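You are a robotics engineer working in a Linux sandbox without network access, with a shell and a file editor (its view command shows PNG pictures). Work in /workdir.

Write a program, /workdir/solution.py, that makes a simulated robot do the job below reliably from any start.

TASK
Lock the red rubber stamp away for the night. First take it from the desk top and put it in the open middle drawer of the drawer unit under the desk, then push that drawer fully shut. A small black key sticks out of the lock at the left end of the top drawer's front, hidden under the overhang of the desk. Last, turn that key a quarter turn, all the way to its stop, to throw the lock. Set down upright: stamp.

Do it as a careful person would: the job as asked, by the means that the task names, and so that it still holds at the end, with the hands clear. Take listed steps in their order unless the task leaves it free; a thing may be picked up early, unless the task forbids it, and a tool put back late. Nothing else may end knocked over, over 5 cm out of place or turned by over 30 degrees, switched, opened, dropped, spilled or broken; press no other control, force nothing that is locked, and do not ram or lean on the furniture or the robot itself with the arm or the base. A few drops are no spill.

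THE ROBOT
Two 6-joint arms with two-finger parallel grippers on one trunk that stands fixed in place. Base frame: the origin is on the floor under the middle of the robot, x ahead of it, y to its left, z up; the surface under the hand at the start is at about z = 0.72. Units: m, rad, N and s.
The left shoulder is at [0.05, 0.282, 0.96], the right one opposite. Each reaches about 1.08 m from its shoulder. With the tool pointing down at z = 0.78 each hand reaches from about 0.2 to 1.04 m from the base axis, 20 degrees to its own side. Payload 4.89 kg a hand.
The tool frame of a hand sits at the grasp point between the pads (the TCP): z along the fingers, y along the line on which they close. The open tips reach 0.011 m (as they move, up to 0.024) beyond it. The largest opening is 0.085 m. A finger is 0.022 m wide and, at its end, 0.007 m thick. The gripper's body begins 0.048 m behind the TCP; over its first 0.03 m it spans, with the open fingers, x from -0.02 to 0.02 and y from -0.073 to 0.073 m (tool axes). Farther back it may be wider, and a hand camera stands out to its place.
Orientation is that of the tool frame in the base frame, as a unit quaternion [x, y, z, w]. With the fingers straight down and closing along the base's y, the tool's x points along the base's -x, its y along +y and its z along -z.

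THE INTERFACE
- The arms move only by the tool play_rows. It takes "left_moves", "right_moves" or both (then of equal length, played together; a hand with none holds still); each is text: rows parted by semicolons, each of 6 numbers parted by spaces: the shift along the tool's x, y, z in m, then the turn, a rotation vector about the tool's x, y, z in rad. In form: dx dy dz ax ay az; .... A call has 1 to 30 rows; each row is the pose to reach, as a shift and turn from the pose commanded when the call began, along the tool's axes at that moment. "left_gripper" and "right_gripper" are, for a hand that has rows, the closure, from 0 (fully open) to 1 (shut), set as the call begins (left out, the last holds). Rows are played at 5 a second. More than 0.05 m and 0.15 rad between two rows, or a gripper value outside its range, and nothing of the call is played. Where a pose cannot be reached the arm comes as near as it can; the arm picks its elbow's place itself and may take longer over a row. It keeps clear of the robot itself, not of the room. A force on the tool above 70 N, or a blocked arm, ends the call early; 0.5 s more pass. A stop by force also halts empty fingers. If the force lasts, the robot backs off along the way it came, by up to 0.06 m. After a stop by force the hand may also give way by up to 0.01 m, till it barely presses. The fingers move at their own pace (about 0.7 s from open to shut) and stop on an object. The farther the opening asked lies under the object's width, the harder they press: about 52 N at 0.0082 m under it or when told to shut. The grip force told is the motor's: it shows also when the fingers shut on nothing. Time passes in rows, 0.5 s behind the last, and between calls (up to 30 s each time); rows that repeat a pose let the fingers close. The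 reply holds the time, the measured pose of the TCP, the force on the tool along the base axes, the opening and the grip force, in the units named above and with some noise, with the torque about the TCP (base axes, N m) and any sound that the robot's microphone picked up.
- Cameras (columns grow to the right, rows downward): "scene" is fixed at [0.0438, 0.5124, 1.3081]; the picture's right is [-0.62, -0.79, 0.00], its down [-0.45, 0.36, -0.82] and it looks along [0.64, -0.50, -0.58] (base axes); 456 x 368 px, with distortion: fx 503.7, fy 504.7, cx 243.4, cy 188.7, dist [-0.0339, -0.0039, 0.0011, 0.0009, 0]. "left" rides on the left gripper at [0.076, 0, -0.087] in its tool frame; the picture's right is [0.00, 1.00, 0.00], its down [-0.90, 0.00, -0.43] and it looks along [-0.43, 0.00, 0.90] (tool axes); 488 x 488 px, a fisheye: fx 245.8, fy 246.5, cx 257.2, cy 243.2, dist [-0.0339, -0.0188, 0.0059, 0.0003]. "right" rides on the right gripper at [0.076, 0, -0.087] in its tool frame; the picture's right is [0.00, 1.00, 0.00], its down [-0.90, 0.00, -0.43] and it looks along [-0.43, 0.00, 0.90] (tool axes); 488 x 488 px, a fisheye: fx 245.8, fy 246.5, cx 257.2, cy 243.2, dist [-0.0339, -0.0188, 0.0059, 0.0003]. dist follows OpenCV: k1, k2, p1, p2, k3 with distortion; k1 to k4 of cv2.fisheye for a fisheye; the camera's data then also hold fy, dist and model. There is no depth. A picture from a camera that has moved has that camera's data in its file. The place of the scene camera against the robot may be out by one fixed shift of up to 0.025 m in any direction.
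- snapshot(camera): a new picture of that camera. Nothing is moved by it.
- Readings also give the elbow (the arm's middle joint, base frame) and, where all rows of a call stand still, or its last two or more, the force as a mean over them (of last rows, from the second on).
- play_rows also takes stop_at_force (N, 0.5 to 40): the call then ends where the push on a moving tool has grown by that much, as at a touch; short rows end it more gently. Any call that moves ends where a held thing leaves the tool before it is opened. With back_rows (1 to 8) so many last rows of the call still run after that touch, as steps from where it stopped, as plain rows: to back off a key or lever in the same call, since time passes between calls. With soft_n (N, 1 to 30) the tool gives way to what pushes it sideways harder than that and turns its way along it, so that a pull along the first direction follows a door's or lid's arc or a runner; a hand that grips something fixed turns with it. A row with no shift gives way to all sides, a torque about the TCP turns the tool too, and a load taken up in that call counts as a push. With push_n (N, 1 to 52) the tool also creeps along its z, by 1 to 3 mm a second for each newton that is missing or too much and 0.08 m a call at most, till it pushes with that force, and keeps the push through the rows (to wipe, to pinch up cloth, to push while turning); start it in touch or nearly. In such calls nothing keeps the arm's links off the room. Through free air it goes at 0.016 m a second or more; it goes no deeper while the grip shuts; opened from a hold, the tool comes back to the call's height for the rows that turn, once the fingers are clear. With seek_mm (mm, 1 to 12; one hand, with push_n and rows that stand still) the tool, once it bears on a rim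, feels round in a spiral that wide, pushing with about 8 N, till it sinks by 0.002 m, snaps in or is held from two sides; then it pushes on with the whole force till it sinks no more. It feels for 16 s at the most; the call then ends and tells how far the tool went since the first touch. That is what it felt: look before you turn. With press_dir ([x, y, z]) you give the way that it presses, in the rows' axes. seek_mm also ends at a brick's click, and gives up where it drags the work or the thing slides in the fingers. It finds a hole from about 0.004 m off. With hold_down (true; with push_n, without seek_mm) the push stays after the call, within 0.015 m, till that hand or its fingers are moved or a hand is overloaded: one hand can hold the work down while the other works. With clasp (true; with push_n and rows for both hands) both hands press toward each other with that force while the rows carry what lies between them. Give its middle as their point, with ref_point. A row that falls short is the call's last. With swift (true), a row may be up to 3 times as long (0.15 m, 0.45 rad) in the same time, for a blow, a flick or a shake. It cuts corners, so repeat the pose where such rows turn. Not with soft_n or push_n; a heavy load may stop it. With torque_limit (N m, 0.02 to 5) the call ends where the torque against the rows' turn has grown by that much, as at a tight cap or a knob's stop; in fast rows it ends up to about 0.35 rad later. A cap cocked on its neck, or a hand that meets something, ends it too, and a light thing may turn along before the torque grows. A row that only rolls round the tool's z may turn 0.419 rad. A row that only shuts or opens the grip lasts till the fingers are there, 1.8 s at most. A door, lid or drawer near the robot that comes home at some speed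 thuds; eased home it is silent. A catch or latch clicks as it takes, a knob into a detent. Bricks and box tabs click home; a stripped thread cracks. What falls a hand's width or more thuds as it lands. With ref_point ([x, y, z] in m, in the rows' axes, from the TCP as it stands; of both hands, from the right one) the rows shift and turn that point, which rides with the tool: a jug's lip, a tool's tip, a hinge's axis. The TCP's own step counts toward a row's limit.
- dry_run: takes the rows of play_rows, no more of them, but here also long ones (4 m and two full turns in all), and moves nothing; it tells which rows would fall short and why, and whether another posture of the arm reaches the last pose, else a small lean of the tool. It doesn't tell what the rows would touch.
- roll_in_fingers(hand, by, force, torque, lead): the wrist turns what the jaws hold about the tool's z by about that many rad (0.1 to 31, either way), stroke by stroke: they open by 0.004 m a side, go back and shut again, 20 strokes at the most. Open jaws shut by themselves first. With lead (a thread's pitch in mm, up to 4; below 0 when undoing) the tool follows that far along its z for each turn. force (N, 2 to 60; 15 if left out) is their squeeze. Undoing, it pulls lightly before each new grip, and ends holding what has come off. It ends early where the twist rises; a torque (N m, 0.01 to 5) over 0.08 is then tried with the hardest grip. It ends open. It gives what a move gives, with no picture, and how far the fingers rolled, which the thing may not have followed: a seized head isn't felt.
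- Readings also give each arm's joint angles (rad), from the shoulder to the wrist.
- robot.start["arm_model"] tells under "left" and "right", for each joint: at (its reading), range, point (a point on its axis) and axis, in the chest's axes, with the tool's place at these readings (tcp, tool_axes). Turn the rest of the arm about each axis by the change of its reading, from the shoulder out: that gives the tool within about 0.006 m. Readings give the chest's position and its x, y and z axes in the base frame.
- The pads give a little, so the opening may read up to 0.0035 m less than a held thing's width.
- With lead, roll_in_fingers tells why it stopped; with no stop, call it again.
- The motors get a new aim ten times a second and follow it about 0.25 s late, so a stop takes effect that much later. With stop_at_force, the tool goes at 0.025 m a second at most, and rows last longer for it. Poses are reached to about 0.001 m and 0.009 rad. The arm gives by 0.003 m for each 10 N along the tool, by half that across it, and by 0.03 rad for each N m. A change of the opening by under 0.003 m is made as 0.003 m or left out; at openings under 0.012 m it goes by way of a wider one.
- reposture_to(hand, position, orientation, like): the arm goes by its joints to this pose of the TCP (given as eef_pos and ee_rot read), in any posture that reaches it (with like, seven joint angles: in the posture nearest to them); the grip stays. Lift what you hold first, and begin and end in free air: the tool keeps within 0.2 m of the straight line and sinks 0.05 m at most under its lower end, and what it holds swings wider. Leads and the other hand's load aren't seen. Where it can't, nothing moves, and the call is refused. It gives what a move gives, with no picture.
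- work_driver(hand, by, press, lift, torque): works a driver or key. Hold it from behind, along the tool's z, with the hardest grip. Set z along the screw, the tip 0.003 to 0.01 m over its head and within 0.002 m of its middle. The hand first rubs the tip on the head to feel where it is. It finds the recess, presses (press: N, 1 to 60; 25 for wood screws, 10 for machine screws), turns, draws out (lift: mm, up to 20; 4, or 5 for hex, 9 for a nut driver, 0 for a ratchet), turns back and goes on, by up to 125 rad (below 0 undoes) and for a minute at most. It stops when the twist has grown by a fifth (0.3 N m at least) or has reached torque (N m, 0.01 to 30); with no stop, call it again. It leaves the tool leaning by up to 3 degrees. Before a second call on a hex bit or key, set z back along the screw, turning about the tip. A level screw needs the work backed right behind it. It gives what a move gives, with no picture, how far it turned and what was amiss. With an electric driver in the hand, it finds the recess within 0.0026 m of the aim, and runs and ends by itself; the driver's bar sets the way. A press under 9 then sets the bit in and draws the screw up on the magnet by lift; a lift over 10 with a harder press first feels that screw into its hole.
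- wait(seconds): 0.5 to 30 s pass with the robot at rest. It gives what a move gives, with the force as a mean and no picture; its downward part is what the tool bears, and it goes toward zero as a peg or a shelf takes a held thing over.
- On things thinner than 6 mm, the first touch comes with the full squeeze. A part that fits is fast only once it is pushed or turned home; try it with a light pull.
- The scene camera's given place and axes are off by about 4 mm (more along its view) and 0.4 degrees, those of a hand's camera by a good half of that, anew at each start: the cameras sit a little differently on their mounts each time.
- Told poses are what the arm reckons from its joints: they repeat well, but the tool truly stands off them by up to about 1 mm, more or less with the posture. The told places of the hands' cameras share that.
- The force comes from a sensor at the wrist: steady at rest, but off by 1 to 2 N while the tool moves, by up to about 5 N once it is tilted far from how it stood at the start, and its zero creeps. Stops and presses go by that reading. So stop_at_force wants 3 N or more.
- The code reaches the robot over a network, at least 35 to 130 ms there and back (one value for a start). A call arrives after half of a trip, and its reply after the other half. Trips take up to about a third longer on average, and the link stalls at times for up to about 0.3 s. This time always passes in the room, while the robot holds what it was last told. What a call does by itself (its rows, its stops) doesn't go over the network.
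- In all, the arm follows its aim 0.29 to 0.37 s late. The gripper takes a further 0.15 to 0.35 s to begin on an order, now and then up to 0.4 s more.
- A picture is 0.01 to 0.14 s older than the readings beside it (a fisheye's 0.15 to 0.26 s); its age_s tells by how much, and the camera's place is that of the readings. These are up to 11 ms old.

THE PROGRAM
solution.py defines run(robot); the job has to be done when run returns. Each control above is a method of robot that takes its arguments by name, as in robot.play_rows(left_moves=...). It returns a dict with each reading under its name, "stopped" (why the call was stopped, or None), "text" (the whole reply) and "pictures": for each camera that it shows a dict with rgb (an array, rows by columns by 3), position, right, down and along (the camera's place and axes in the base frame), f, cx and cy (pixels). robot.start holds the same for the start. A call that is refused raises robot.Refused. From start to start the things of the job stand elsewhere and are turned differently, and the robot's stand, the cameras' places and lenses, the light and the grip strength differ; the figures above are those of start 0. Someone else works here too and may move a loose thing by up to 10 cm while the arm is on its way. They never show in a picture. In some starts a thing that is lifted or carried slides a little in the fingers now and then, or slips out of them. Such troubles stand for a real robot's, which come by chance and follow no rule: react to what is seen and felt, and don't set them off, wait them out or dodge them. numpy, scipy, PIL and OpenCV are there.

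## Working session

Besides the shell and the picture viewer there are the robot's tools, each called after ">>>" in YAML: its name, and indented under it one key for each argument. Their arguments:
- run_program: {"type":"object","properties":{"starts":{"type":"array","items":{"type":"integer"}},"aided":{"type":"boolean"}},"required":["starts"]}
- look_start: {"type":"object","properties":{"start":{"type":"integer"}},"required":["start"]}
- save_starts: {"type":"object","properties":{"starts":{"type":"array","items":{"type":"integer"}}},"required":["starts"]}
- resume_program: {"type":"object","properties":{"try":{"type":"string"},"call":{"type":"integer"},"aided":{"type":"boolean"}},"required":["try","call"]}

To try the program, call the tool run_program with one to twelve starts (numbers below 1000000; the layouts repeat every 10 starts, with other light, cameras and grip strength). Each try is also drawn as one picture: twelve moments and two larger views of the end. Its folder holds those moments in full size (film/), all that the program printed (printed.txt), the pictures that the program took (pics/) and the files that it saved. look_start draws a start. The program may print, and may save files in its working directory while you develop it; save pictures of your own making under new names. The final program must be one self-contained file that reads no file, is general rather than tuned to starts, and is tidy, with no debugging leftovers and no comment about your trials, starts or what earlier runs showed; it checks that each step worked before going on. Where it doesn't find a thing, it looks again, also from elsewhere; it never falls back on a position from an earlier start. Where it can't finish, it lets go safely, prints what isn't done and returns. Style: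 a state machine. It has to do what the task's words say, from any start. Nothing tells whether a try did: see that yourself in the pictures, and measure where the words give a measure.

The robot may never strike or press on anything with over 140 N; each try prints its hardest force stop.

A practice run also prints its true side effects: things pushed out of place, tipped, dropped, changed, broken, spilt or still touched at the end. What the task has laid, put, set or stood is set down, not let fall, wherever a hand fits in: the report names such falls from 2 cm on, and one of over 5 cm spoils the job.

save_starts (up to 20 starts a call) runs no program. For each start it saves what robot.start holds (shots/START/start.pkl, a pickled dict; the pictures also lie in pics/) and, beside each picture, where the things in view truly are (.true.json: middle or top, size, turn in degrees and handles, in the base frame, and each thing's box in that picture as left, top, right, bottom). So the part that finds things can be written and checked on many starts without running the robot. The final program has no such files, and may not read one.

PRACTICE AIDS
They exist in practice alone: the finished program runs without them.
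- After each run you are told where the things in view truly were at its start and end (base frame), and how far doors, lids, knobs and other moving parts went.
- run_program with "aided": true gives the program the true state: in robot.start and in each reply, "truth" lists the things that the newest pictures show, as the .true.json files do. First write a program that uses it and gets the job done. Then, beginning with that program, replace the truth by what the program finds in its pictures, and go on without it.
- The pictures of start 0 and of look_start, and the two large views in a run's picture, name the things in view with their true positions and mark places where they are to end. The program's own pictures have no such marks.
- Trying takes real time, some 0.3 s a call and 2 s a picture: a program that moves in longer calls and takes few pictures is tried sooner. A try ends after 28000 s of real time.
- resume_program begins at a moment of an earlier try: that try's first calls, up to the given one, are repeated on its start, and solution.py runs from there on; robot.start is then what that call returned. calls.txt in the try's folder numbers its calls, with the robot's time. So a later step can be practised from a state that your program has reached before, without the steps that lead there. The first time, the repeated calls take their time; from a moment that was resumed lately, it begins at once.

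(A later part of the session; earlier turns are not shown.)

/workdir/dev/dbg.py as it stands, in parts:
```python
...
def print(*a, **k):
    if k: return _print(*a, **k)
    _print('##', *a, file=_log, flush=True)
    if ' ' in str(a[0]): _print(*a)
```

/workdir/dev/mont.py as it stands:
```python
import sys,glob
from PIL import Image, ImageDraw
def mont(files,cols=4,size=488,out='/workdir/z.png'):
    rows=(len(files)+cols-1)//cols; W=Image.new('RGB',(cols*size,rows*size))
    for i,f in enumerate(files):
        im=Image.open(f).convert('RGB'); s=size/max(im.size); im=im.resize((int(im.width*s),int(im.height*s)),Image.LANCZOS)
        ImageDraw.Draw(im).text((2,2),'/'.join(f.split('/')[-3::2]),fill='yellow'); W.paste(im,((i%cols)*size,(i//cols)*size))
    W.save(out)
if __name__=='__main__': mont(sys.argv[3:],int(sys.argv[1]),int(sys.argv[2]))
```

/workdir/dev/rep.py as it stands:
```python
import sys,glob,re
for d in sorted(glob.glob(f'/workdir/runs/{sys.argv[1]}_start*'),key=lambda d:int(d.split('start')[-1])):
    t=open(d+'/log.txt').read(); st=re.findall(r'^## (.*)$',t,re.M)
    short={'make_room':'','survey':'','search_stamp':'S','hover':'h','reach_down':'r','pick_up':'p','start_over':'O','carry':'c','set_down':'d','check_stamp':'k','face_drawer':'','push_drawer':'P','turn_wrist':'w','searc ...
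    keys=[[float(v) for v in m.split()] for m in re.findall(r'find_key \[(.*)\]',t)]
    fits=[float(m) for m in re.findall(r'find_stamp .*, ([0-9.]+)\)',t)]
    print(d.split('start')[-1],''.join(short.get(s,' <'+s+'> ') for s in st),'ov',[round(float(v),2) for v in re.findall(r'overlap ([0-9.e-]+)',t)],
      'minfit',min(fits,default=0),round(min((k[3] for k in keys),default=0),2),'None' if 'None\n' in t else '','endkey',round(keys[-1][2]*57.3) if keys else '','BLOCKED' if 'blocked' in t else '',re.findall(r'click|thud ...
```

>>> run_program:
  starts: [20,21,22,23,24,25,26,27,28,29,38,36]
  aided: true

```text
start 20: the program ran to its end; ended at 134 s after 61 calls; force stops 0; side effects: none; picture: runs/011_start20/film.png
truly, at the start (base frame, m): paid stamp middle [0.796, 0.066, 0.753], turned -45.0 degrees; inside of the pedestal middle drawer top [0.678, -0.1, 0.367], turned -90.0 degrees; pedestal middle drawer middle [0.658, -0.1, 0.397], slid to 0.34 (shut 0.0, open 0.36); pedestal key middle [0.788, 0.063, 0.517], turned to 0.0 degrees (shut 0.0, open 90.0); inkjet printer power key middle [0.993, -0.262, 0.949], slid to -0.0 (shut 0.0, open 0.002); black tank cap middle [1.049, 0.082, 0.853], turned -90.0 degrees; card game box middle [1.032, 0.232, 0.733], turned -81.0 degrees; memo sheet middle [1.025, 0.224, 0.72], its own corners [[0.963, 0.293, 0.72], [0.978, 0.143, 0.72], [1.088, 0.155, 0.721], [1.072, 0.304, 0.72]], 100% lying open; black ink tank middle [1.049, 0.082, 0.809], turned -90.0 degrees
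truly, at the end (base frame, m): pedestal middle drawer middle [0.998, -0.1, 0.397], slid to -0.0 (shut 0.0, open 0.36); pedestal key middle [0.788, 0.063, 0.517], turned to 90.0 degrees (shut 0.0, open 90.0); pedestal top drawer middle [1.008, -0.1, 0.504], slid to 0.0 (shut 0.0, open 0.36); desk fan vanes middle [0.236, -0.704, 0.825], turned to 0.0 degrees (shut 0.0, open 180.0)
truly, parts that move: pedestal middle drawer slides from 0 (shut) to 360 (open) mm: 340 at the start, -0 to 340 on the way, -0 at the end; pedestal key turns from 0 (shut) to 90 (open) degrees: 0 at the start, 0 to 90 on the way, 90 at the end; inkjet printer power key slides from 0 (shut) to 2 (open) mm: -0 at the start, -0 to -0 on the way, -0 at the end; desk telephone speaker key slides from 0 (shut) to 2 (open) mm: -0 at the start, -0 to -0 on the way, -0 at the end; pedestal top drawer slides from 0 (shut) to 360 (open) mm: 0 at the start, 0 to 0 on the way, 0 at the end; printer paper cassette slides from 0 (shut) to 300 (open) mm: 0 at the start, 0 to 0 on the way, 0 at the end; piglet bin lid turns from 0 (shut) to 62 (open) degrees: -0 at the start, -0 to -0 on the way, -0 at the end; pedestal bottom drawer slides from 0 (shut) to 360 (open) mm: 0 at the start, 0 to 0 on the way, 0 at the end
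The stamp is locked away.

start 21: the program ran to its end; ended at 137 s after 58 calls; force stops 0; side effects: none; picture: runs/011_start21/film.png
truly, at the start (base frame, m): paid stamp middle [0.876, 0.275, 0.753], turned -73.0 degrees; inside of the pedestal middle drawer top [0.678, -0.1, 0.367], turned -90.0 degrees; pedestal middle drawer middle [0.658, -0.1, 0.397], slid to 0.34 (shut 0.0, open 0.36); pedestal key middle [0.788, 0.063, 0.517], turned to 0.0 degrees (shut 0.0, open 90.0); printer head cleaning key middle [0.989, -0.392, 0.936], slid to -0.0 (shut 0.0, open 0.002); inkjet printer copy key middle [0.998, -0.392, 0.966], slid to -0.0 (shut 0.0, open 0.002); card game box middle [1.032, 0.232, 0.733], turned -81.0 degrees; frilled cloth trim middle [1.026, 0.437, 0.732]; memo sheet middle [1.025, 0.224, 0.72], its own corners [[0.963, 0.293, 0.72], [0.978, 0.143, 0.72], [1.088, 0.155, 0.721], [1.072, 0.304, 0.72]], 100% lying open; desk telephone speaker key middle [1.052, 0.409, 0.757], slid to -0.0 (shut 0.0, open 0.002); desk telephone hash key middle [1.048, 0.436, 0.755], slid to -0.0 (shut 0.0, open 0.002); desk telephone zero key middle [1.048, 0.456, 0.755], slid to -0.0 (shut 0.0, open 0.002); desk telephone nine key middle [1.065, 0.436, 0.762], slid to -0.0 (shut 0.0, open 0.002); desk telephone star key middle [1.048, 0.476, 0.755], slid to -0.0 (shut 0.0, open 0.002); computer mouse middle [0.935, 0.617, 0.739], turned -28.0 degrees; desk telephone eight key middle [1.065, 0.456, 0.762], slid to -0.0 (shut 0.0, open 0.002)
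truly, at the end (base frame, m): pedestal middle drawer middle [0.998, -0.1, 0.397], slid to -0.0 (shut 0.0, open 0.36); pedestal key middle [0.788, 0.063, 0.517], turned to 90.0 degrees (shut 0.0, open 90.0); pedestal top drawer middle [1.008, -0.1, 0.504], slid to 0.0 (shut 0.0, open 0.36); desk fan vanes middle [0.236, -0.704, 0.825], turned to 0.0 degrees (shut 0.0, open 180.0)
truly, parts that move: pedestal middle drawer slides from 0 (shut) to 360 (open) mm: 340 at the start, -0 to 340 on the way, -0 at the end; pedestal key turns from 0 (shut) to 90 (open) degrees: 0 at the start, 0 to 90 on the way, 90 at the end; printer head cleaning key slides from 0 (shut) to 2 (open) mm: -0 at the start, -0 to -0 on the way, -0 at the end; inkjet printer copy key slides from 0 (shut) to 2 (open) mm: -0 at the start, -0 to -0 on the way, -0 at the end; desk telephone speaker key slides from 0 (shut) to 2 (open) mm: -0 at the start, -0 to -0 on the way, -0 at the end; desk telephone hash key slides from 0 (shut) to 2 (open) mm: -0 at the start, -0 to -0 on the way, -0 at the end; desk telephone zero key slides from 0 (shut) to 2 (open) mm: -0 at the start, -0 to -0 on the way, -0 at the end; desk telephone nine key slides from 0 (shut) to 2 (open) mm: -0 at the start, -0 to -0 on the way, -0 at the end
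The stamp is locked away.

start 22: the program ran to its end; ended at 141 s after 63 calls; force stops 0; side effects: none; picture: runs/011_start22/film.png
truly, at the start (base frame, m): paid stamp middle [0.723, 0.263, 0.753], turned -68.0 degrees; inside of the pedestal middle drawer top [0.678, -0.15, 0.367], turned -90.0 degrees; pedestal middle drawer middle [0.658, -0.15, 0.397], slid to 0.34 (shut 0.0, open 0.36); card game box middle [1.032, 0.182, 0.733], turned -81.0 degrees; memo sheet middle [1.025, 0.174, 0.72], its own corners [[0.963, 0.243, 0.72], [0.978, 0.093, 0.72], [1.088, 0.105, 0.721], [1.072, 0.254, 0.72]], 100% lying open; black tank cap middle [1.049, 0.032, 0.853], turned -90.0 degrees; black ink tank middle [1.049, 0.032, 0.809], turned -90.0 degrees; frilled cloth trim middle [1.026, 0.387, 0.732]; desk telephone speaker key middle [1.052, 0.359, 0.757], slid to -0.0 (shut 0.0, open 0.002); desk telephone hash key middle [1.048, 0.386, 0.755], slid to -0.0 (shut 0.0, open 0.002); desk telephone zero key middle [1.048, 0.406, 0.755], slid to -0.0 (shut 0.0, open 0.002); desk telephone nine key middle [1.065, 0.386, 0.762], slid to -0.0 (shut 0.0, open 0.002)
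truly, at the end (base frame, m): pedestal middle drawer middle [0.998, -0.15, 0.397], slid to -0.0 (shut 0.0, open 0.36); pedestal key middle [0.788, 0.013, 0.517], turned to 90.0 degrees (shut 0.0, open 90.0); pedestal top drawer middle [1.008, -0.15, 0.504], slid to 0.0 (shut 0.0, open 0.36)
truly, parts that move: pedestal middle drawer slides from 0 (shut) to 360 (open) mm: 340 at the start, -0 to 340 on the way, -0 at the end; desk telephone speaker key slides from 0 (shut) to 2 (open) mm: -0 at the start, -0 to -0 on the way, -0 at the end; desk telephone hash key slides from 0 (shut) to 2 (open) mm: -0 at the start, -0 to -0 on the way, -0 at the end; desk telephone zero key slides from 0 (shut) to 2 (open) mm: -0 at the start, -0 to -0 on the way, -0 at the end; desk telephone nine key slides from 0 (shut) to 2 (open) mm: -0 at the start, -0 to -0 on the way, -0 at the end; inkjet printer power key slides from 0 (shut) to 2 (open) mm: -0 at the start, -0 to -0 on the way, -0 at the end; desk telephone star key slides from 0 (shut) to 2 (open) mm: -0 at the start, -0 to -0 on the way, -0 at the end; desk telephone eight key slides from 0 (shut) to 2 (open) mm: -0 at the start, -0 to -0 on the way, -0 at the end
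The stamp is locked away.

start 23: the program ran to its end; ended at 124 s after 56 calls; force stops 0; side effects: none; picture: runs/011_start23/film.png
truly, at the start (base frame, m): paid stamp middle [0.781, 0.066, 0.753], turned 152.0 degrees; inside of the pedestal middle drawer top [0.628, -0.1, 0.367], turned -90.0 degrees; pedestal middle drawer middle [0.608, -0.1, 0.397], slid to 0.34 (shut 0.0, open 0.36); inkjet printer power key middle [0.943, -0.262, 0.949], slid to -0.0 (shut 0.0, open 0.002); black ink tank middle [0.999, 0.082, 0.809], turned -90.0 degrees; card game box middle [0.982, 0.232, 0.733], turned -81.0 degrees; memo sheet middle [0.975, 0.224, 0.72], its own corners [[0.913, 0.293, 0.72], [0.928, 0.143, 0.72], [1.038, 0.155, 0.721], [1.022, 0.304, 0.72]], 100% lying open
truly, at the end (base frame, m): pedestal middle drawer middle [0.948, -0.1, 0.397], slid to -0.0 (shut 0.0, open 0.36); pedestal key middle [0.738, 0.063, 0.517], turned to 90.0 degrees (shut 0.0, open 90.0); pedestal top drawer middle [0.958, -0.1, 0.504], slid to 0.0001 (shut 0.0, open 0.36)
truly, parts that move: pedestal middle drawer slides from 0 (shut) to 360 (open) mm: 340 at the start, -0 to 340 on the way, -0 at the end; inkjet printer power key slides from 0 (shut) to 2 (open) mm: -0 at the start, -0 to -0 on the way, -0 at the end; desk telephone hash key slides from 0 (shut) to 2 (open) mm: -0 at the start, -0 to -0 on the way, -0 at the end; scanner lid turns from 0 (shut) to 60 (open) degrees: -0 at the start, -0 to -0 on the way, -0 at the end; desk telephone nine key slides from 0 (shut) to 2 (open) mm: -0 at the start, -0 to -0 on the way, -0 at the end; printer paper cassette slides from 0 (shut) to 300 (open) mm: 0 at the start, 0 to 0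 on the way, 0 at the end; desk telephone zero key slides from 0 (shut) to 2 (open) mm: -0 at the start, -0 to -0 on the way, -0 at the end; desk telephone speaker key slides from 0 (shut) to 2 (open) mm: -0 at the start, -0 to -0 on the way, -0 at the end
The stamp is locked away.

start 24: the program ran to its end; ended at 128 s after 57 calls; force stops 0; side effects: none; picture: runs/011_start24/film.png
truly, at the start (base frame, m): paid stamp middle [0.756, 0.123, 0.753], turned 79.0 degrees; inside of the pedestal middle drawer top [0.678, -0.1, 0.367], turned -90.0 degrees; pedestal middle drawer middle [0.658, -0.1, 0.397], slid to 0.34 (shut 0.0, open 0.36); pedestal key middle [0.788, 0.063, 0.517], turned to 0.0 degrees (shut 0.0, open 90.0); inkjet printer power key middle [0.993, -0.262, 0.949], slid to -0.0 (shut 0.0, open 0.002)
truly, at the end (base frame, m): pedestal middle drawer middle [0.998, -0.1, 0.397], slid to -0.0 (shut 0.0, open 0.36); pedestal key middle [0.788, 0.063, 0.517], turned to 90.0 degrees (shut 0.0, open 90.0); pedestal top drawer middle [1.008, -0.1, 0.504], slid to 0.0 (shut 0.0, open 0.36); desk fan vanes middle [0.236, -0.704, 0.825], turned to 0.0 degrees (shut 0.0, open 180.0)
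truly, parts that move: pedestal middle drawer slides from 0 (shut) to 360 (open) mm: 340 at the start, -0 to 340 on the way, -0 at the end; pedestal key turns from 0 (shut) to 90 (open) degrees: 0 at the start, 0 to 90 on the way, 90 at the end; inkjet printer power key slides from 0 (shut) to 2 (open) mm: -0 at the start, -0 to -0 on the way, -0 at the end; desk telephone hash key slides from 0 (shut) to 2 (open) mm: -0 at the start, -0 to -0 on the way, -0 at the end; desk telephone redial key slides from 0 (shut) to 2 (open) mm: -0 at the start, -0 to -0 on the way, -0 at the end; desk telephone zero key slides from 0 (shut) to 2 (open) mm: -0 at the start, -0 to -0 on the way, -0 at the end; pedestal top drawer slides from 0 (shut) to 360 (open) mm: 0 at the start, 0 to 0 on the way, 0 at the end; printer paper cassette slides from 0 (shut) to 300 (open) mm: 0 at the start, 0 to 0 on the way, 0 at the end
The stamp is locked away.

start 25: the program ran to its end; ended at 132 s after 56 calls; force stops 0; side effects: none; picture: runs/011_start25/film.png
truly, at the start (base frame, m): paid stamp middle [0.638, 0.173, 0.753], turned 57.0 degrees; inside of the pedestal middle drawer top [0.628, -0.15, 0.367], turned -90.0 degrees; pedestal middle drawer middle [0.608, -0.15, 0.397], slid to 0.34 (shut 0.0, open 0.36); pedestal key middle [0.738, 0.013, 0.517], turned to 0.0 degrees (shut 0.0, open 90.0); inkjet printer power key middle [0.943, -0.312, 0.949], slid to -0.0 (shut 0.0, open 0.002); printer head cleaning key middle [0.939, -0.442, 0.936], slid to -0.0 (shut 0.0, open 0.002); inkjet printer copy key middle [0.948, -0.442, 0.966], slid to -0.0 (shut 0.0, open 0.002); printer paper cassette middle [1.016, -0.282, 0.786], slid to 0.0 (shut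 0.0, open 0.3); card game box middle [0.982, 0.182, 0.733], turned -81.0 degrees; memo sheet middle [0.975, 0.174, 0.72], its own corners [[0.913, 0.243, 0.72], [0.928, 0.093, 0.72], [1.038, 0.105, 0.721], [1.022, 0.254, 0.72]], 100% lying open; frilled cloth trim middle [0.976, 0.387, 0.732]; desk telephone speaker key middle [1.002, 0.359, 0.757], slid to -0.0 (shut 0.0, open 0.002); desk telephone hash key middle [0.998, 0.386, 0.755], slid to -0.0 (shut 0.0, open 0.002); desk telephone zero key middle [0.998, 0.406, 0.755], slid to -0.0 (shut 0.0, open 0.002); black ink tank middle [0.999, 0.032, 0.809], turned -90.0 degrees
truly, at the end (base frame, m): pedestal middle drawer middle [0.948, -0.15, 0.397], slid to -0.0 (shut 0.0, open 0.36); pedestal key middle [0.738, 0.013, 0.517], turned to 90.0 degrees (shut 0.0, open 90.0); pedestal top drawer middle [0.958, -0.15, 0.504], slid to 0.0 (shut 0.0, open 0.36); printer head cleaning key middle [0.939, -0.442, 0.936], slid to -0.0 (shut 0.0, open 0.002); inkjet printer copy key middle [0.948, -0.442, 0.966], slid to -0.0 (shut 0.0, open 0.002)
truly, parts that move: pedestal middle drawer slides from 0 (shut) to 360 (open) mm: 340 at the start, -0 to 340 on the way, -0 at the end; pedestal key turns from 0 (shut) to 90 (open) degrees: 0 at the start, 0 to 90 on the way, 90 at the end; inkjet printer power key slides from 0 (shut) to 2 (open) mm: -0 at the start, -0 to -0 on the way, -0 at the end; printer head cleaning key slides from 0 (shut) to 2 (open) mm: -0 at the start, -0 to -0 on the way, -0 at the end; inkjet printer copy key slides from 0 (shut) to 2 (open) mm: -0 at the start, -0 to -0 on the way, -0 at the end; printer paper cassette slides from 0 (shut) to 300 (open) mm: 0 at the start, 0 to 0 on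 the way, 0 at the end; desk telephone speaker key slides from 0 (shut) to 2 (open) mm: -0 at the start, -0 to -0 on the way, -0 at the end; desk telephone hash key slides from 0 (shut) to 2 (open) mm: -0 at the start, -0 to -0 on the way, -0 at the end
The stamp is locked away.

start 26: the program ran to its end; ended at 132 s after 62 calls; force stops 0; side effects: none; picture: runs/011_start26/film.png
truly, at the start (base frame, m): paid stamp middle [0.629, -0.01, 0.753], turned -163.0 degrees; inside of the pedestal middle drawer top [0.578, -0.1, 0.367], turned -90.0 degrees; pedestal middle drawer middle [0.558, -0.1, 0.397], slid to 0.34 (shut 0.0, open 0.36); pedestal key middle [0.688, 0.063, 0.517], turned to 0.0 degrees (shut 0.0, open 90.0); printer head cleaning key middle [0.889, -0.392, 0.936], slid to -0.0 (shut 0.0, open 0.002); inkjet printer copy key middle [0.898, -0.392, 0.966], slid to -0.0 (shut 0.0, open 0.002); card game box middle [0.932, 0.232, 0.733], turned -81.0 degrees; black tank cap middle [0.949, 0.082, 0.853], turned -90.0 degrees; memo sheet middle [0.925, 0.224, 0.72], its own corners [[0.863, 0.293, 0.72], [0.878, 0.143, 0.72], [0.988, 0.155, 0.721], [0.972, 0.304, 0.72]], 100% lying open; black ink tank middle [0.949, 0.082, 0.809], turned -90.0 degrees; printer paper cassette middle [0.966, -0.232, 0.786], slid to 0.0 (shut 0.0, open 0.3); yellow tank cap middle [0.993, 0.082, 0.853], turned -90.0 degrees; desk telephone speaker key middle [0.952, 0.409, 0.757], slid to -0.0 (shut 0.0, open 0.002); yellow ink tank middle [0.993, 0.082, 0.809], turned -90.0 degrees; frilled cloth trim middle [0.926, 0.437, 0.732]; desk telephone hash key middle [0.948, 0.436, 0.755], slid to -0.0 (shut 0.0, open 0.002)
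truly, at the end (base frame, m): pedestal middle drawer middle [0.898, -0.1, 0.397], slid to -0.0 (shut 0.0, open 0.36); pedestal key middle [0.688, 0.063, 0.517], turned to 90.0 degrees (shut 0.0, open 90.0); printer head cleaning key middle [0.889, -0.392, 0.936], slid to -0.0 (shut 0.0, open 0.002); inkjet printer copy key middle [0.898, -0.392, 0.966], slid to -0.0 (shut 0.0, open 0.002); pedestal top drawer middle [0.908, -0.1, 0.504], slid to 0.0 (shut 0.0, open 0.36)
truly, parts that move: pedestal middle drawer slides from 0 (shut) to 360 (open) mm: 340 at the start, -0 to 340 on the way, -0 at the end; pedestal key turns from 0 (shut) to 90 (open) degrees: 0 at the start, 0 to 90 on the way, 90 at the end; printer head cleaning key slides from 0 (shut) to 2 (open) mm: -0 at the start, -0 to -0 on the way, -0 at the end; inkjet printer copy key slides from 0 (shut) to 2 (open) mm: -0 at the start, -0 to -0 on the way, -0 at the end; printer paper cassette slides from 0 (shut) to 300 (open) mm: 0 at the start, 0 to 0 on the way, 0 at the end; desk telephone speaker key slides from 0 (shut) to 2 (open) mm: -0 at the start, -0 to -0 on the way, -0 at the end; desk telephone hash key slides from 0 (shut) to 2 (open) mm: -0 at the start, -0 to -0 on the way, -0 at the end; desk telephone nine key slides from 0 (shut) to 2 (open) mm: -0 at the start, -0 to -0 on the way, -0 at the end
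The stamp is locked away.

start 27: the program ran to its end; ended at 130 s after 56 calls; force stops 0; side effects: none; picture: runs/011_start27/film.png
truly, at the start (base frame, m): paid stamp middle [0.754, -0.02, 0.753], turned -16.0 degrees; inside of the pedestal middle drawer top [0.678, -0.15, 0.367], turned -90.0 degrees; pedestal middle drawer middle [0.658, -0.15, 0.397], slid to 0.34 (shut 0.0, open 0.36); pedestal key middle [0.788, 0.013, 0.517], turned to 0.0 degrees (shut 0.0, open 90.0); inkjet printer power key middle [0.993, -0.312, 0.949], slid to -0.0 (shut 0.0, open 0.002); printer head cleaning key middle [0.989, -0.442, 0.936], slid to -0.0 (shut 0.0, open 0.002); inkjet printer copy key middle [0.998, -0.442, 0.966], slid to -0.0 (shut 0.0, open 0.002); black tank cap middle [1.049, 0.032, 0.853], turned -90.0 degrees; card game box middle [1.032, 0.182, 0.733], turned -81.0 degrees; memo sheet middle [1.025, 0.174, 0.72], its own corners [[0.963, 0.243, 0.72], [0.978, 0.093, 0.72], [1.088, 0.105, 0.721], [1.072, 0.254, 0.72]], 100% lying open; black ink tank middle [1.049, 0.032, 0.809], turned -90.0 degrees
truly, at the end (base frame, m): pedestal middle drawer middle [0.998, -0.15, 0.397], slid to -0.0 (shut 0.0, open 0.36); pedestal key middle [0.788, 0.013, 0.517], turned to 90.0 degrees (shut 0.0, open 90.0); pedestal top drawer middle [1.008, -0.15, 0.504], slid to 0.0 (shut 0.0, open 0.36)
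truly, parts that move: pedestal middle drawer slides from 0 (shut) to 360 (open) mm: 340 at the start, -0 to 340 on the way, -0 at the end; pedestal key turns from 0 (shut) to 90 (open) degrees: 0 at the start, 0 to 90 on the way, 90 at the end; inkjet printer power key slides from 0 (shut) to 2 (open) mm: -0 at the start, -0 to -0 on the way, -0 at the end; printer head cleaning key slides from 0 (shut) to 2 (open) mm: -0 at the start, -0 to -0 on the way, -0 at the end; inkjet printer copy key slides from 0 (shut) to 2 (open) mm: -0 at the start, -0 to -0 on the way, -0 at the end; printer paper cassette slides from 0 (shut) to 300 (open) mm: 0 at the start, 0 to 0 on the way, 0 at the end; pedestal top drawer slides from 0 (shut) to 360 (open) mm: 0 at the start, 0 to 0 on the way, 0 at the end; piglet bin lid turns from 0 (shut) to 62 (open) degrees: -0 at the start, -0 to -0 on the way, -0 at the end
The stamp is locked away.

start 28: the program ran to its end; ended at 126 s after 56 calls; force stops 0; side effects: none; picture: runs/011_start28/film.png
truly, at the start (base frame, m): paid stamp middle [0.63, -0.139, 0.753], turned 41.0 degrees; inside of the pedestal middle drawer top [0.578, -0.2, 0.367], turned -90.0 degrees; pedestal middle drawer middle [0.558, -0.2, 0.397], slid to 0.34 (shut 0.0, open 0.36); pedestal key middle [0.688, -0.037, 0.517], turned to 0.0 degrees (shut 0.0, open 90.0); inkjet printer power key middle [0.893, -0.362, 0.949], slid to -0.0 (shut 0.0, open 0.002); black ink tank middle [0.949, -0.018, 0.809], turned -90.0 degrees; printer head cleaning key middle [0.889, -0.492, 0.936], slid to -0.0 (shut 0.0, open 0.002); card game box middle [0.932, 0.132, 0.733], turned -81.0 degrees; memo sheet middle [0.925, 0.124,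 0.72], its own corners [[0.862, 0.193, 0.72], [0.878, 0.044, 0.72], [0.988, 0.055, 0.721], [0.972, 0.204, 0.72]], 100% lying open; yellow ink tank middle [0.993, -0.018, 0.809], turned -90.0 degrees; ink tank block middle [1.015, -0.018, 0.801], turned -90.0 degrees
truly, at the end (base frame, m): pedestal middle drawer middle [0.898, -0.2, 0.397], slid to -0.0 (shut 0.0, open 0.36); pedestal key middle [0.688, -0.037, 0.517], turned to 90.0 degrees (shut 0.0, open 90.0); pedestal top drawer middle [0.909, -0.2, 0.504], slid to 0.0 (shut 0.0, open 0.36)
truly, parts that move: pedestal middle drawer slides from 0 (shut) to 360 (open) mm: 340 at the start, -0 to 340 on the way, -0 at the end; pedestal key turns from 0 (shut) to 90 (open) degrees: 0 at the start, 0 to 90 on the way, 90 at the end; inkjet printer power key slides from 0 (shut) to 2 (open) mm: -0 at the start, -0 to -0 on the way, -0 at the end; printer head cleaning key slides from 0 (shut) to 2 (open) mm: -0 at the start, -0 to -0 on the way, -0 at the end; desk telephone speaker key slides from 0 (shut) to 2 (open) mm: -0 at the start, -0 to -0 on the way, -0 at the end; pedestal top drawer slides from 0 (shut) to 360 (open) mm: 0 at the start, 0 to 0 on the way, 0 at the end; printer paper cassette slides from 0 (shut) to 300 (open) mm: 0 at the start, 0 to 0 on the way, 0 at the end; piglet bin lid turns from 0 (shut) to 62 (open) degrees: -0 at the start, -0 to -0 on the way, -0 at the end
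The stamp is locked away.

start 29: the program ran to its end; ended at 135 s after 58 calls; force stops 0; side effects: none; picture: runs/011_start29/film.png
truly, at the start (base frame, m): paid stamp middle [0.617, 0.118, 0.753], turned 67.0 degrees; inside of the pedestal middle drawer top [0.628, -0.1, 0.367], turned -90.0 degrees; pedestal middle drawer middle [0.608, -0.1, 0.397], slid to 0.34 (shut 0.0, open 0.36); pedestal key middle [0.738, 0.063, 0.517], turned to 0.0 degrees (shut 0.0, open 90.0); inkjet printer power key middle [0.943, -0.262, 0.949], slid to -0.0 (shut 0.0, open 0.002); card game box middle [0.982, 0.232, 0.733], turned -81.0 degrees; desk telephone speaker key middle [1.002, 0.409, 0.757], slid to -0.0 (shut 0.0, open 0.002); memo sheet middle [0.975, 0.224, 0.72], its own corners [[0.913, 0.293, 0.72], [0.928, 0.143, 0.72], [1.038, 0.155, 0.721], [1.022, 0.304, 0.72]], 100% lying open; black tank cap middle [0.999, 0.082, 0.853], turned -90.0 degrees; frilled cloth trim middle [0.976, 0.437, 0.732]; desk telephone hash key middle [0.998, 0.436, 0.755], slid to -0.0 (shut 0.0, open 0.002); desk telephone zero key middle [0.998, 0.456, 0.755], slid to -0.0 (shut 0.0, open 0.002); desk telephone nine key middle [1.015, 0.436, 0.762], slid to -0.0 (shut 0.0, open 0.002); desk telephone star key middle [0.998, 0.476, 0.755], slid to -0.0 (shut 0.0, open 0.002); desk telephone eight key middle [1.016, 0.456, 0.762], slid to -0.0 (shut 0.0, open 0.002); black ink tank middle [0.999, 0.082, 0.809], turned -90.0 degrees
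truly, at the end (base frame, m): pedestal middle drawer middle [0.948, -0.1, 0.397], slid to -0.0 (shut 0.0, open 0.36); pedestal key middle [0.738, 0.063, 0.517], turned to 90.0 degrees (shut 0.0, open 90.0); pedestal top drawer middle [0.958, -0.1, 0.504], slid to 0.0001 (shut 0.0, open 0.36)
truly, parts that move: pedestal middle drawer slides from 0 (shut) to 360 (open) mm: 340 at the start, -0 to 340 on the way, -0 at the end; pedestal key turns from 0 (shut) to 90 (open) degrees: 0 at the start, 0 to 90 on the way, 90 at the end; inkjet printer power key slides from 0 (shut) to 2 (open) mm: -0 at the start, -0 to -0 on the way, -0 at the end; desk telephone speaker key slides from 0 (shut) to 2 (open) mm: -0 at the start, -0 to -0 on the way, -0 at the end; desk telephone hash key slides from 0 (shut) to 2 (open) mm: -0 at the start, -0 to -0 on the way, -0 at the end; desk telephone zero key slides from 0 (shut) to 2 (open) mm: -0 at the start, -0 to -0 on the way, -0 at the end; desk telephone nine key slides from 0 (shut) to 2 (open) mm: -0 at the start, -0 to -0 on the way, -0 at the end; desk telephone star key slides from 0 (shut) to 2 (open) mm: -0 at the start, -0 to -0 on the way, -0 at the end
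The stamp is locked away.

start 38: the program ran to its end; ended at 129 s after 57 calls; force stops 0; side effects: none; picture: runs/011_start38/film.png
truly, at the start (base frame, m): paid stamp middle [0.63, -0.139, 0.753], turned 41.0 degrees; inside of the pedestal middle drawer top [0.578, -0.2, 0.367], turned -90.0 degrees; pedestal middle drawer middle [0.558, -0.2, 0.397], slid to 0.34 (shut 0.0, open 0.36); inkjet printer power key middle [0.893, -0.362, 0.949], slid to -0.0 (shut 0.0, open 0.002); printer head cleaning key middle [0.889, -0.492, 0.936], slid to -0.0 (shut 0.0, open 0.002); inkjet printer copy key middle [0.898, -0.492, 0.966], slid to -0.0 (shut 0.0, open 0.002); black tank cap middle [0.949, -0.018, 0.853], turned -90.0 degrees; black ink tank middle [0.949, -0.018, 0.809], turned -90.0 degrees; memo sheet middle [0.925, 0.124, 0.72], its own corners [[0.863, 0.193, 0.72], [0.878, 0.043, 0.72], [0.988, 0.055, 0.721], [0.972, 0.204, 0.72]], 100% lying open; card game box middle [0.932, 0.132, 0.733], turned -81.0 degrees; printer paper cassette middle [0.966, -0.332, 0.786], slid to 0.0 (shut 0.0, open 0.3); ink tank block middle [1.015, -0.018, 0.801], turned -90.0 degrees; desk telephone speaker key middle [0.952, 0.309, 0.757], slid to -0.0 (shut 0.0, open 0.002); frilled cloth trim middle [0.926, 0.337, 0.732]; desk telephone hash key middle [0.948, 0.336, 0.755], slid to -0.0 (shut 0.0, open 0.002); desk telephone nine key middle [0.965, 0.336, 0.762], slid to -0.0 (shut 0.0, open 0.002)
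truly, at the end (base frame, m): pedestal middle drawer middle [0.898, -0.2, 0.397], slid to -0.0 (shut 0.0, open 0.36); pedestal key middle [0.688, -0.037, 0.517], turned to 90.0 degrees (shut 0.0, open 90.0); inkjet printer power key middle [0.893, -0.362, 0.949], slid to -0.0 (shut 0.0, open 0.002); printer head cleaning key middle [0.889, -0.492, 0.936], slid to -0.0 (shut 0.0, open 0.002); inkjet printer copy key middle [0.898, -0.492, 0.966], slid to -0.0 (shut 0.0, open 0.002); pedestal top drawer middle [0.908, -0.2, 0.504], slid to 0.0 (shut 0.0, open 0.36)
truly, parts that move: pedestal middle drawer slides from 0 (shut) to 360 (open) mm: 340 at the start, -0 to 340 on the way, -0 at the end; inkjet printer power key slides from 0 (shut) to 2 (open) mm: -0 at the start, -0 to -0 on the way, -0 at the end; printer head cleaning key slides from 0 (shut) to 2 (open) mm: -0 at the start, -0 to -0 on the way, -0 at the end; inkjet printer copy key slides from 0 (shut) to 2 (open) mm: -0 at the start, -0 to -0 on the way, -0 at the end; printer paper cassette slides from 0 (shut) to 300 (open) mm: 0 at the start, 0 to 0 on the way, 0 at the end; desk telephone speaker key slides from 0 (shut) to 2 (open) mm: -0 at the start, -0 to -0 on the way, -0 at the end; desk telephone hash key slides from 0 (shut) to 2 (open) mm: -0 at the start, -0 to -0 on the way, -0 at the end; desk telephone nine key slides from 0 (shut) to 2 (open) mm: -0 at the start, -0 to -0 on the way, -0 at the end
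The stamp is locked away.

start 36: the program ran to its end; ended at 126 s after 56 calls; force stops 0; side effects: none; picture: runs/011_start36/film.png
truly, at the start (base frame, m): paid stamp middle [0.629, -0.01, 0.753], turned -163.0 degrees; inside of the pedestal middle drawer top [0.578, -0.1, 0.367], turned -90.0 degrees; pedestal middle drawer middle [0.558, -0.1, 0.397], slid to 0.34 (shut 0.0, open 0.36); pedestal key middle [0.688, 0.063, 0.517], turned to 0.0 degrees (shut 0.0, open 90.0); inkjet printer power key middle [0.893, -0.262, 0.949], slid to -0.0 (shut 0.0, open 0.002); printer head cleaning key middle [0.889, -0.392, 0.936], slid to -0.0 (shut 0.0, open 0.002); inkjet printer copy key middle [0.898, -0.392, 0.966], slid to -0.0 (shut 0.0, open 0.002); printer paper cassette middle [0.966, -0.232, 0.786], slid to 0.0 (shut 0.0, open 0.3); black tank cap middle [0.949, 0.082, 0.853], turned -90.0 degrees; card game box middle [0.932, 0.232, 0.733], turned -81.0 degrees; memo sheet middle [0.925, 0.224, 0.72], its own corners [[0.863, 0.293, 0.72], [0.878, 0.143, 0.72], [0.988, 0.155, 0.721], [0.972, 0.304, 0.72]], 100% lying open; teal cover sheet middle [1.065, -0.095, 1.038], its own corners [[0.971, 0.065, 1.036], [0.94, -0.233, 1.039], [1.159, -0.256, 1.04], [1.19, 0.042, 1.039]], 100% lying open; trip notice middle [1.06, -0.075, 1.039], its own corners [[0.974, -0.235, 1.04], [1.182, -0.21, 1.038], [1.146, 0.085, 1.035], [0.938, 0.059, 1.037]], 100% lying open; scanner lid middle [1.092, -0.155, 1.008], turned to -0.0 degrees (shut 0.0, open 60.0); black ink tank middle [0.949, 0.082, 0.809], turned -90.0 degrees
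truly, at the end (base frame, m): pedestal middle drawer middle [0.898, -0.1, 0.397], slid to -0.0 (shut 0.0, open 0.36); pedestal key middle [0.688, 0.063, 0.517], turned to 90.0 degrees (shut 0.0, open 90.0); printer head cleaning key middle [0.889, -0.392, 0.936], slid to -0.0 (shut 0.0, open 0.002); inkjet printer copy key middle [0.898, -0.392, 0.966], slid to -0.0 (shut 0.0, open 0.002); pedestal top drawer middle [0.908, -0.1, 0.504], slid to 0.0 (shut 0.0, open 0.36); inkjet printer power key middle [0.893, -0.262, 0.949], slid to -0.0 (shut 0.0, open 0.002)
truly, parts that move: pedestal middle drawer slides from 0 (shut) to 360 (open) mm: 340 at the start, -0 to 340 on the way, -0 at the end; pedestal key turns from 0 (shut) to 90 (open) degrees: 0 at the start, 0 to 90 on the way, 90 at the end; inkjet printer power key slides from 0 (shut) to 2 (open) mm: -0 at the start, -0 to -0 on the way, -0 at the end; printer head cleaning key slides from 0 (shut) to 2 (open) mm: -0 at the start, -0 to -0 on the way, -0 at the end; inkjet printer copy key slides from 0 (shut) to 2 (open) mm: -0 at the start, -0 to -0 on the way, -0 at the end; printer paper cassette slides from 0 (shut) to 300 (open) mm: 0 at the start, 0 to 0 on the way, 0 at the end; scanner lid turns from 0 (shut) to 60 (open) degrees: -0 at the start, -0 to -0 on the way, -0 at the end; pedestal top drawer slides from 0 (shut) to 360 (open) mm: 0 at the start, 0 to 0 on the way, 0 at the end
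The stamp is locked away.
```

```bash
cd /workdir/dev; python3 rep.py 011
```

```text
20 ShrhrpcdkPwsagtK OK ov [0.96, 0.96] minfit 0.52 0.52  endkey 79  ['click']
21 ShhrpcdkPwsagtK OK ov [0.98, 0.95] minfit 0.54 0.53  endkey 82  ['click']
22 ShrhhrpcdkPwsagtK OK ov [0.96, 0.93] minfit 0.7 0.42  endkey 79  ['click']
23 ShrpcdkPwsagtK OK ov [0.96, 0.96] minfit 0.7 0.52  endkey 81  ['click']
24 ShrpcdkPwsagtK OK ov [0.97, 0.95] minfit 0.65 0.42  endkey 80  ['click']
25 ShrpcdkPwsagtK OK ov [0.97, 0.95] minfit 0.75 0.59  endkey 90  ['click']
26 ShrhrpcdkPwsagtK OK ov [0.97, 0.98] minfit 0.67 0.54  endkey 100  ['click']
27 ShrpcdkPwsagtK OK ov [0.95, 0.97] minfit 0.77 0.49  endkey 86  ['click']
28 ShrpcdkPwsagtK OK ov [0.97, 0.96] minfit 0.76 0.6  endkey 98  ['click']
29 ShrpcdkPwsagtK OK ov [0.97, 0.94] minfit 0.71 0.52 None endkey 80  ['click']
36 ShrpcdkPwsagtK OK ov [0.98, 0.96] minfit 0.74 0.53  endkey 103  ['click']
38 ShrpcdkPwsagtK OK ov [0.94, 0.96] minfit 0.76 0.59  endkey 99  ['click']
```

```bash
cd /workdir; cat > dev/rep2.py <<'E'
import sys,glob,re
for d in sorted(glob.glob(f'/workdir/runs/{sys.argv[1]}_start*'),key=lambda d:int(d.split('start')[-1])):
    t=open(d+'/log.txt').read(); o=[]
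    a=t.rfind('## pick_up'); b=t.find('## check_stamp')
    for m in re.finditer(r'l \[([^\]]*)\].* w ([0-9.]+) .*\(\[([^\]]*)\], ([-0-9.]+), ([0-9.]+)\)',t[a:b]):
        p=[float(v) for v in m[1].split()]; c=[float(v) for v in m[3].split(',')]
        o.append(f'{(p[2]-c[2])*1e3:.0f}/{m[5]}')
        if len(o)==1: o.insert(0,f'off {(c[0]-p[0])*1e3:.0f},{(c[1]-p[1])*1e3:.0f}')
    e=re.findall(r'\(\[([^\]]*)\], ([-0-9.]+), ([0-9.]+)\)',t)
    print(d.split('start')[-1],' '.join(o),'| end',e[-1] if e else '','| fits',re.findall(r'find_stamp (?:.*, )?([0-9.]+|None)',t),[m[:4] for m in re.findall(r'find_key \[.* ([0-9.]+) *\]',t)])
E
python3 dev/rep2.py 011; python3 dev/mont.py 4 480 $(ls runs/011_start22/pics/*left.png | tail -4) $(ls runs/011_start24/pics/*left.png | tail -4)
```

```text
20 off -2,0 23/0 23/0 23/0 23/0 24/0 23/0 23/0 | end ('0.896, -0.015, 0.401', '-46.0', '0') | fits ['0.74', '0.76', '0.75', '0.76', '0.84', '0.73', '0.52'] ['0.62', '0.63', '0.61', '0.51', '0.66']
21 off -4,-1 23/0 23/0 23/0 24/0 23/0 23/0 23/0 | end ('0.905, -0.018, 0.401', '-73.0', '0') | fits ['0.54', '0.82', '0.8', '0.81', '0.8', '0.69'] ['0.53', '0.66', '0.61', '0.54', '0.64']
22 off -4,1 23/0 24/0 24/0 24/0 23/0 23/0 23/0 | end ('0.903, -0.068, 0.401', '-67.0', '0') | fits ['0.71', '0.81', '0.75', '0.83', '0.8', '0.84', '0.7', '0.8'] ['0.68', '0.65', '0.69', '0.42', '0.70']
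23 off -2,1 23/0 24/0 24/1 23/1 22/5 22/5 24/0 | end ('0.843, -0.014, 0.401', '150.0', '0') | fits ['0.79', '0.81', '0.88', '0.84', '0.7'] ['0.60', '0.64', '0.66', '0.51', '0.64']
24 off -1,1 23/0 23/0 24/1 24/1 23/4 23/4 24/0 | end ('0.905, -0.015, 0.401', '78.0', '0') | fits ['0.69', '0.8', '0.85', '0.79', '0.65'] ['0.62', '0.64', '0.61', '0.41', '0.67']
25 off 1,0 24/0 24/0 24/0 24/0 25/0 24/0 24/0 | end ('0.851, -0.068, 0.401', '58.0', '0') | fits ['0.75', '0.88', '0.88', '0.85', '0.86'] ['0.69', '0.68', '0.68', '0.58', '0.68']
26 off -2,1 24/0 24/0 24/0 22/5 21/7 21/7 23/0 | end ('0.802, -0.026, 0.401', '-166.0', '0') | fits ['0.72', '0.83', '0.67', '0.83', '0.88', '0.86', '0.8'] ['0.54', '0.64', '0.65', '0.57', '0.67']
27 off -2,-0 23/0 24/0 24/0 23/0 24/0 24/0 24/0 | end ('0.905, -0.065, 0.401', '-16.0', '0') | fits ['0.77', '0.85', '0.9', '0.85', '0.8'] ['0.63', '0.65', '0.55', '0.48', '0.67']
28 off -3,1 23/0 24/0 23/0 24/0 24/0 24/0 23/0 | end ('0.799, -0.12, 0.401', '42.0', '0') | fits ['0.76', '0.83', '0.86', '0.82', '0.79'] ['0.76', '0.65', '0.71', '0.60', '0.65']
29 off 1,0 23/0 24/0 24/0 23/0 23/0 23/0 23/0 | end ('0.85, -0.017, 0.401', '66.0', '0') | fits ['None', '0.72', '0.86', '0.81', '0.72', '0.71'] ['0.52', '0.62', '0.72', '0.59', '0.68']
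36 off -4,-0 23/0 23/0 24/0 24/1 24/1 23/1 23/0 | end ('0.8, -0.019, 0.401', '-167.0', '0') | fits ['0.74', '0.83', '0.9', '0.83', '0.82'] ['0.53', '0.57', '0.69', '0.56', '0.67']
38 off -3,-0 23/0 23/0 23/0 23/0 23/0 21/5 23/0 | end ('0.807, -0.119, 0.401', '44.0', '0') | fits ['0.76', '0.86', '0.87', '0.85', '0.83'] ['0.66', '0.67', '0.61', '0.59', '0.69']
```

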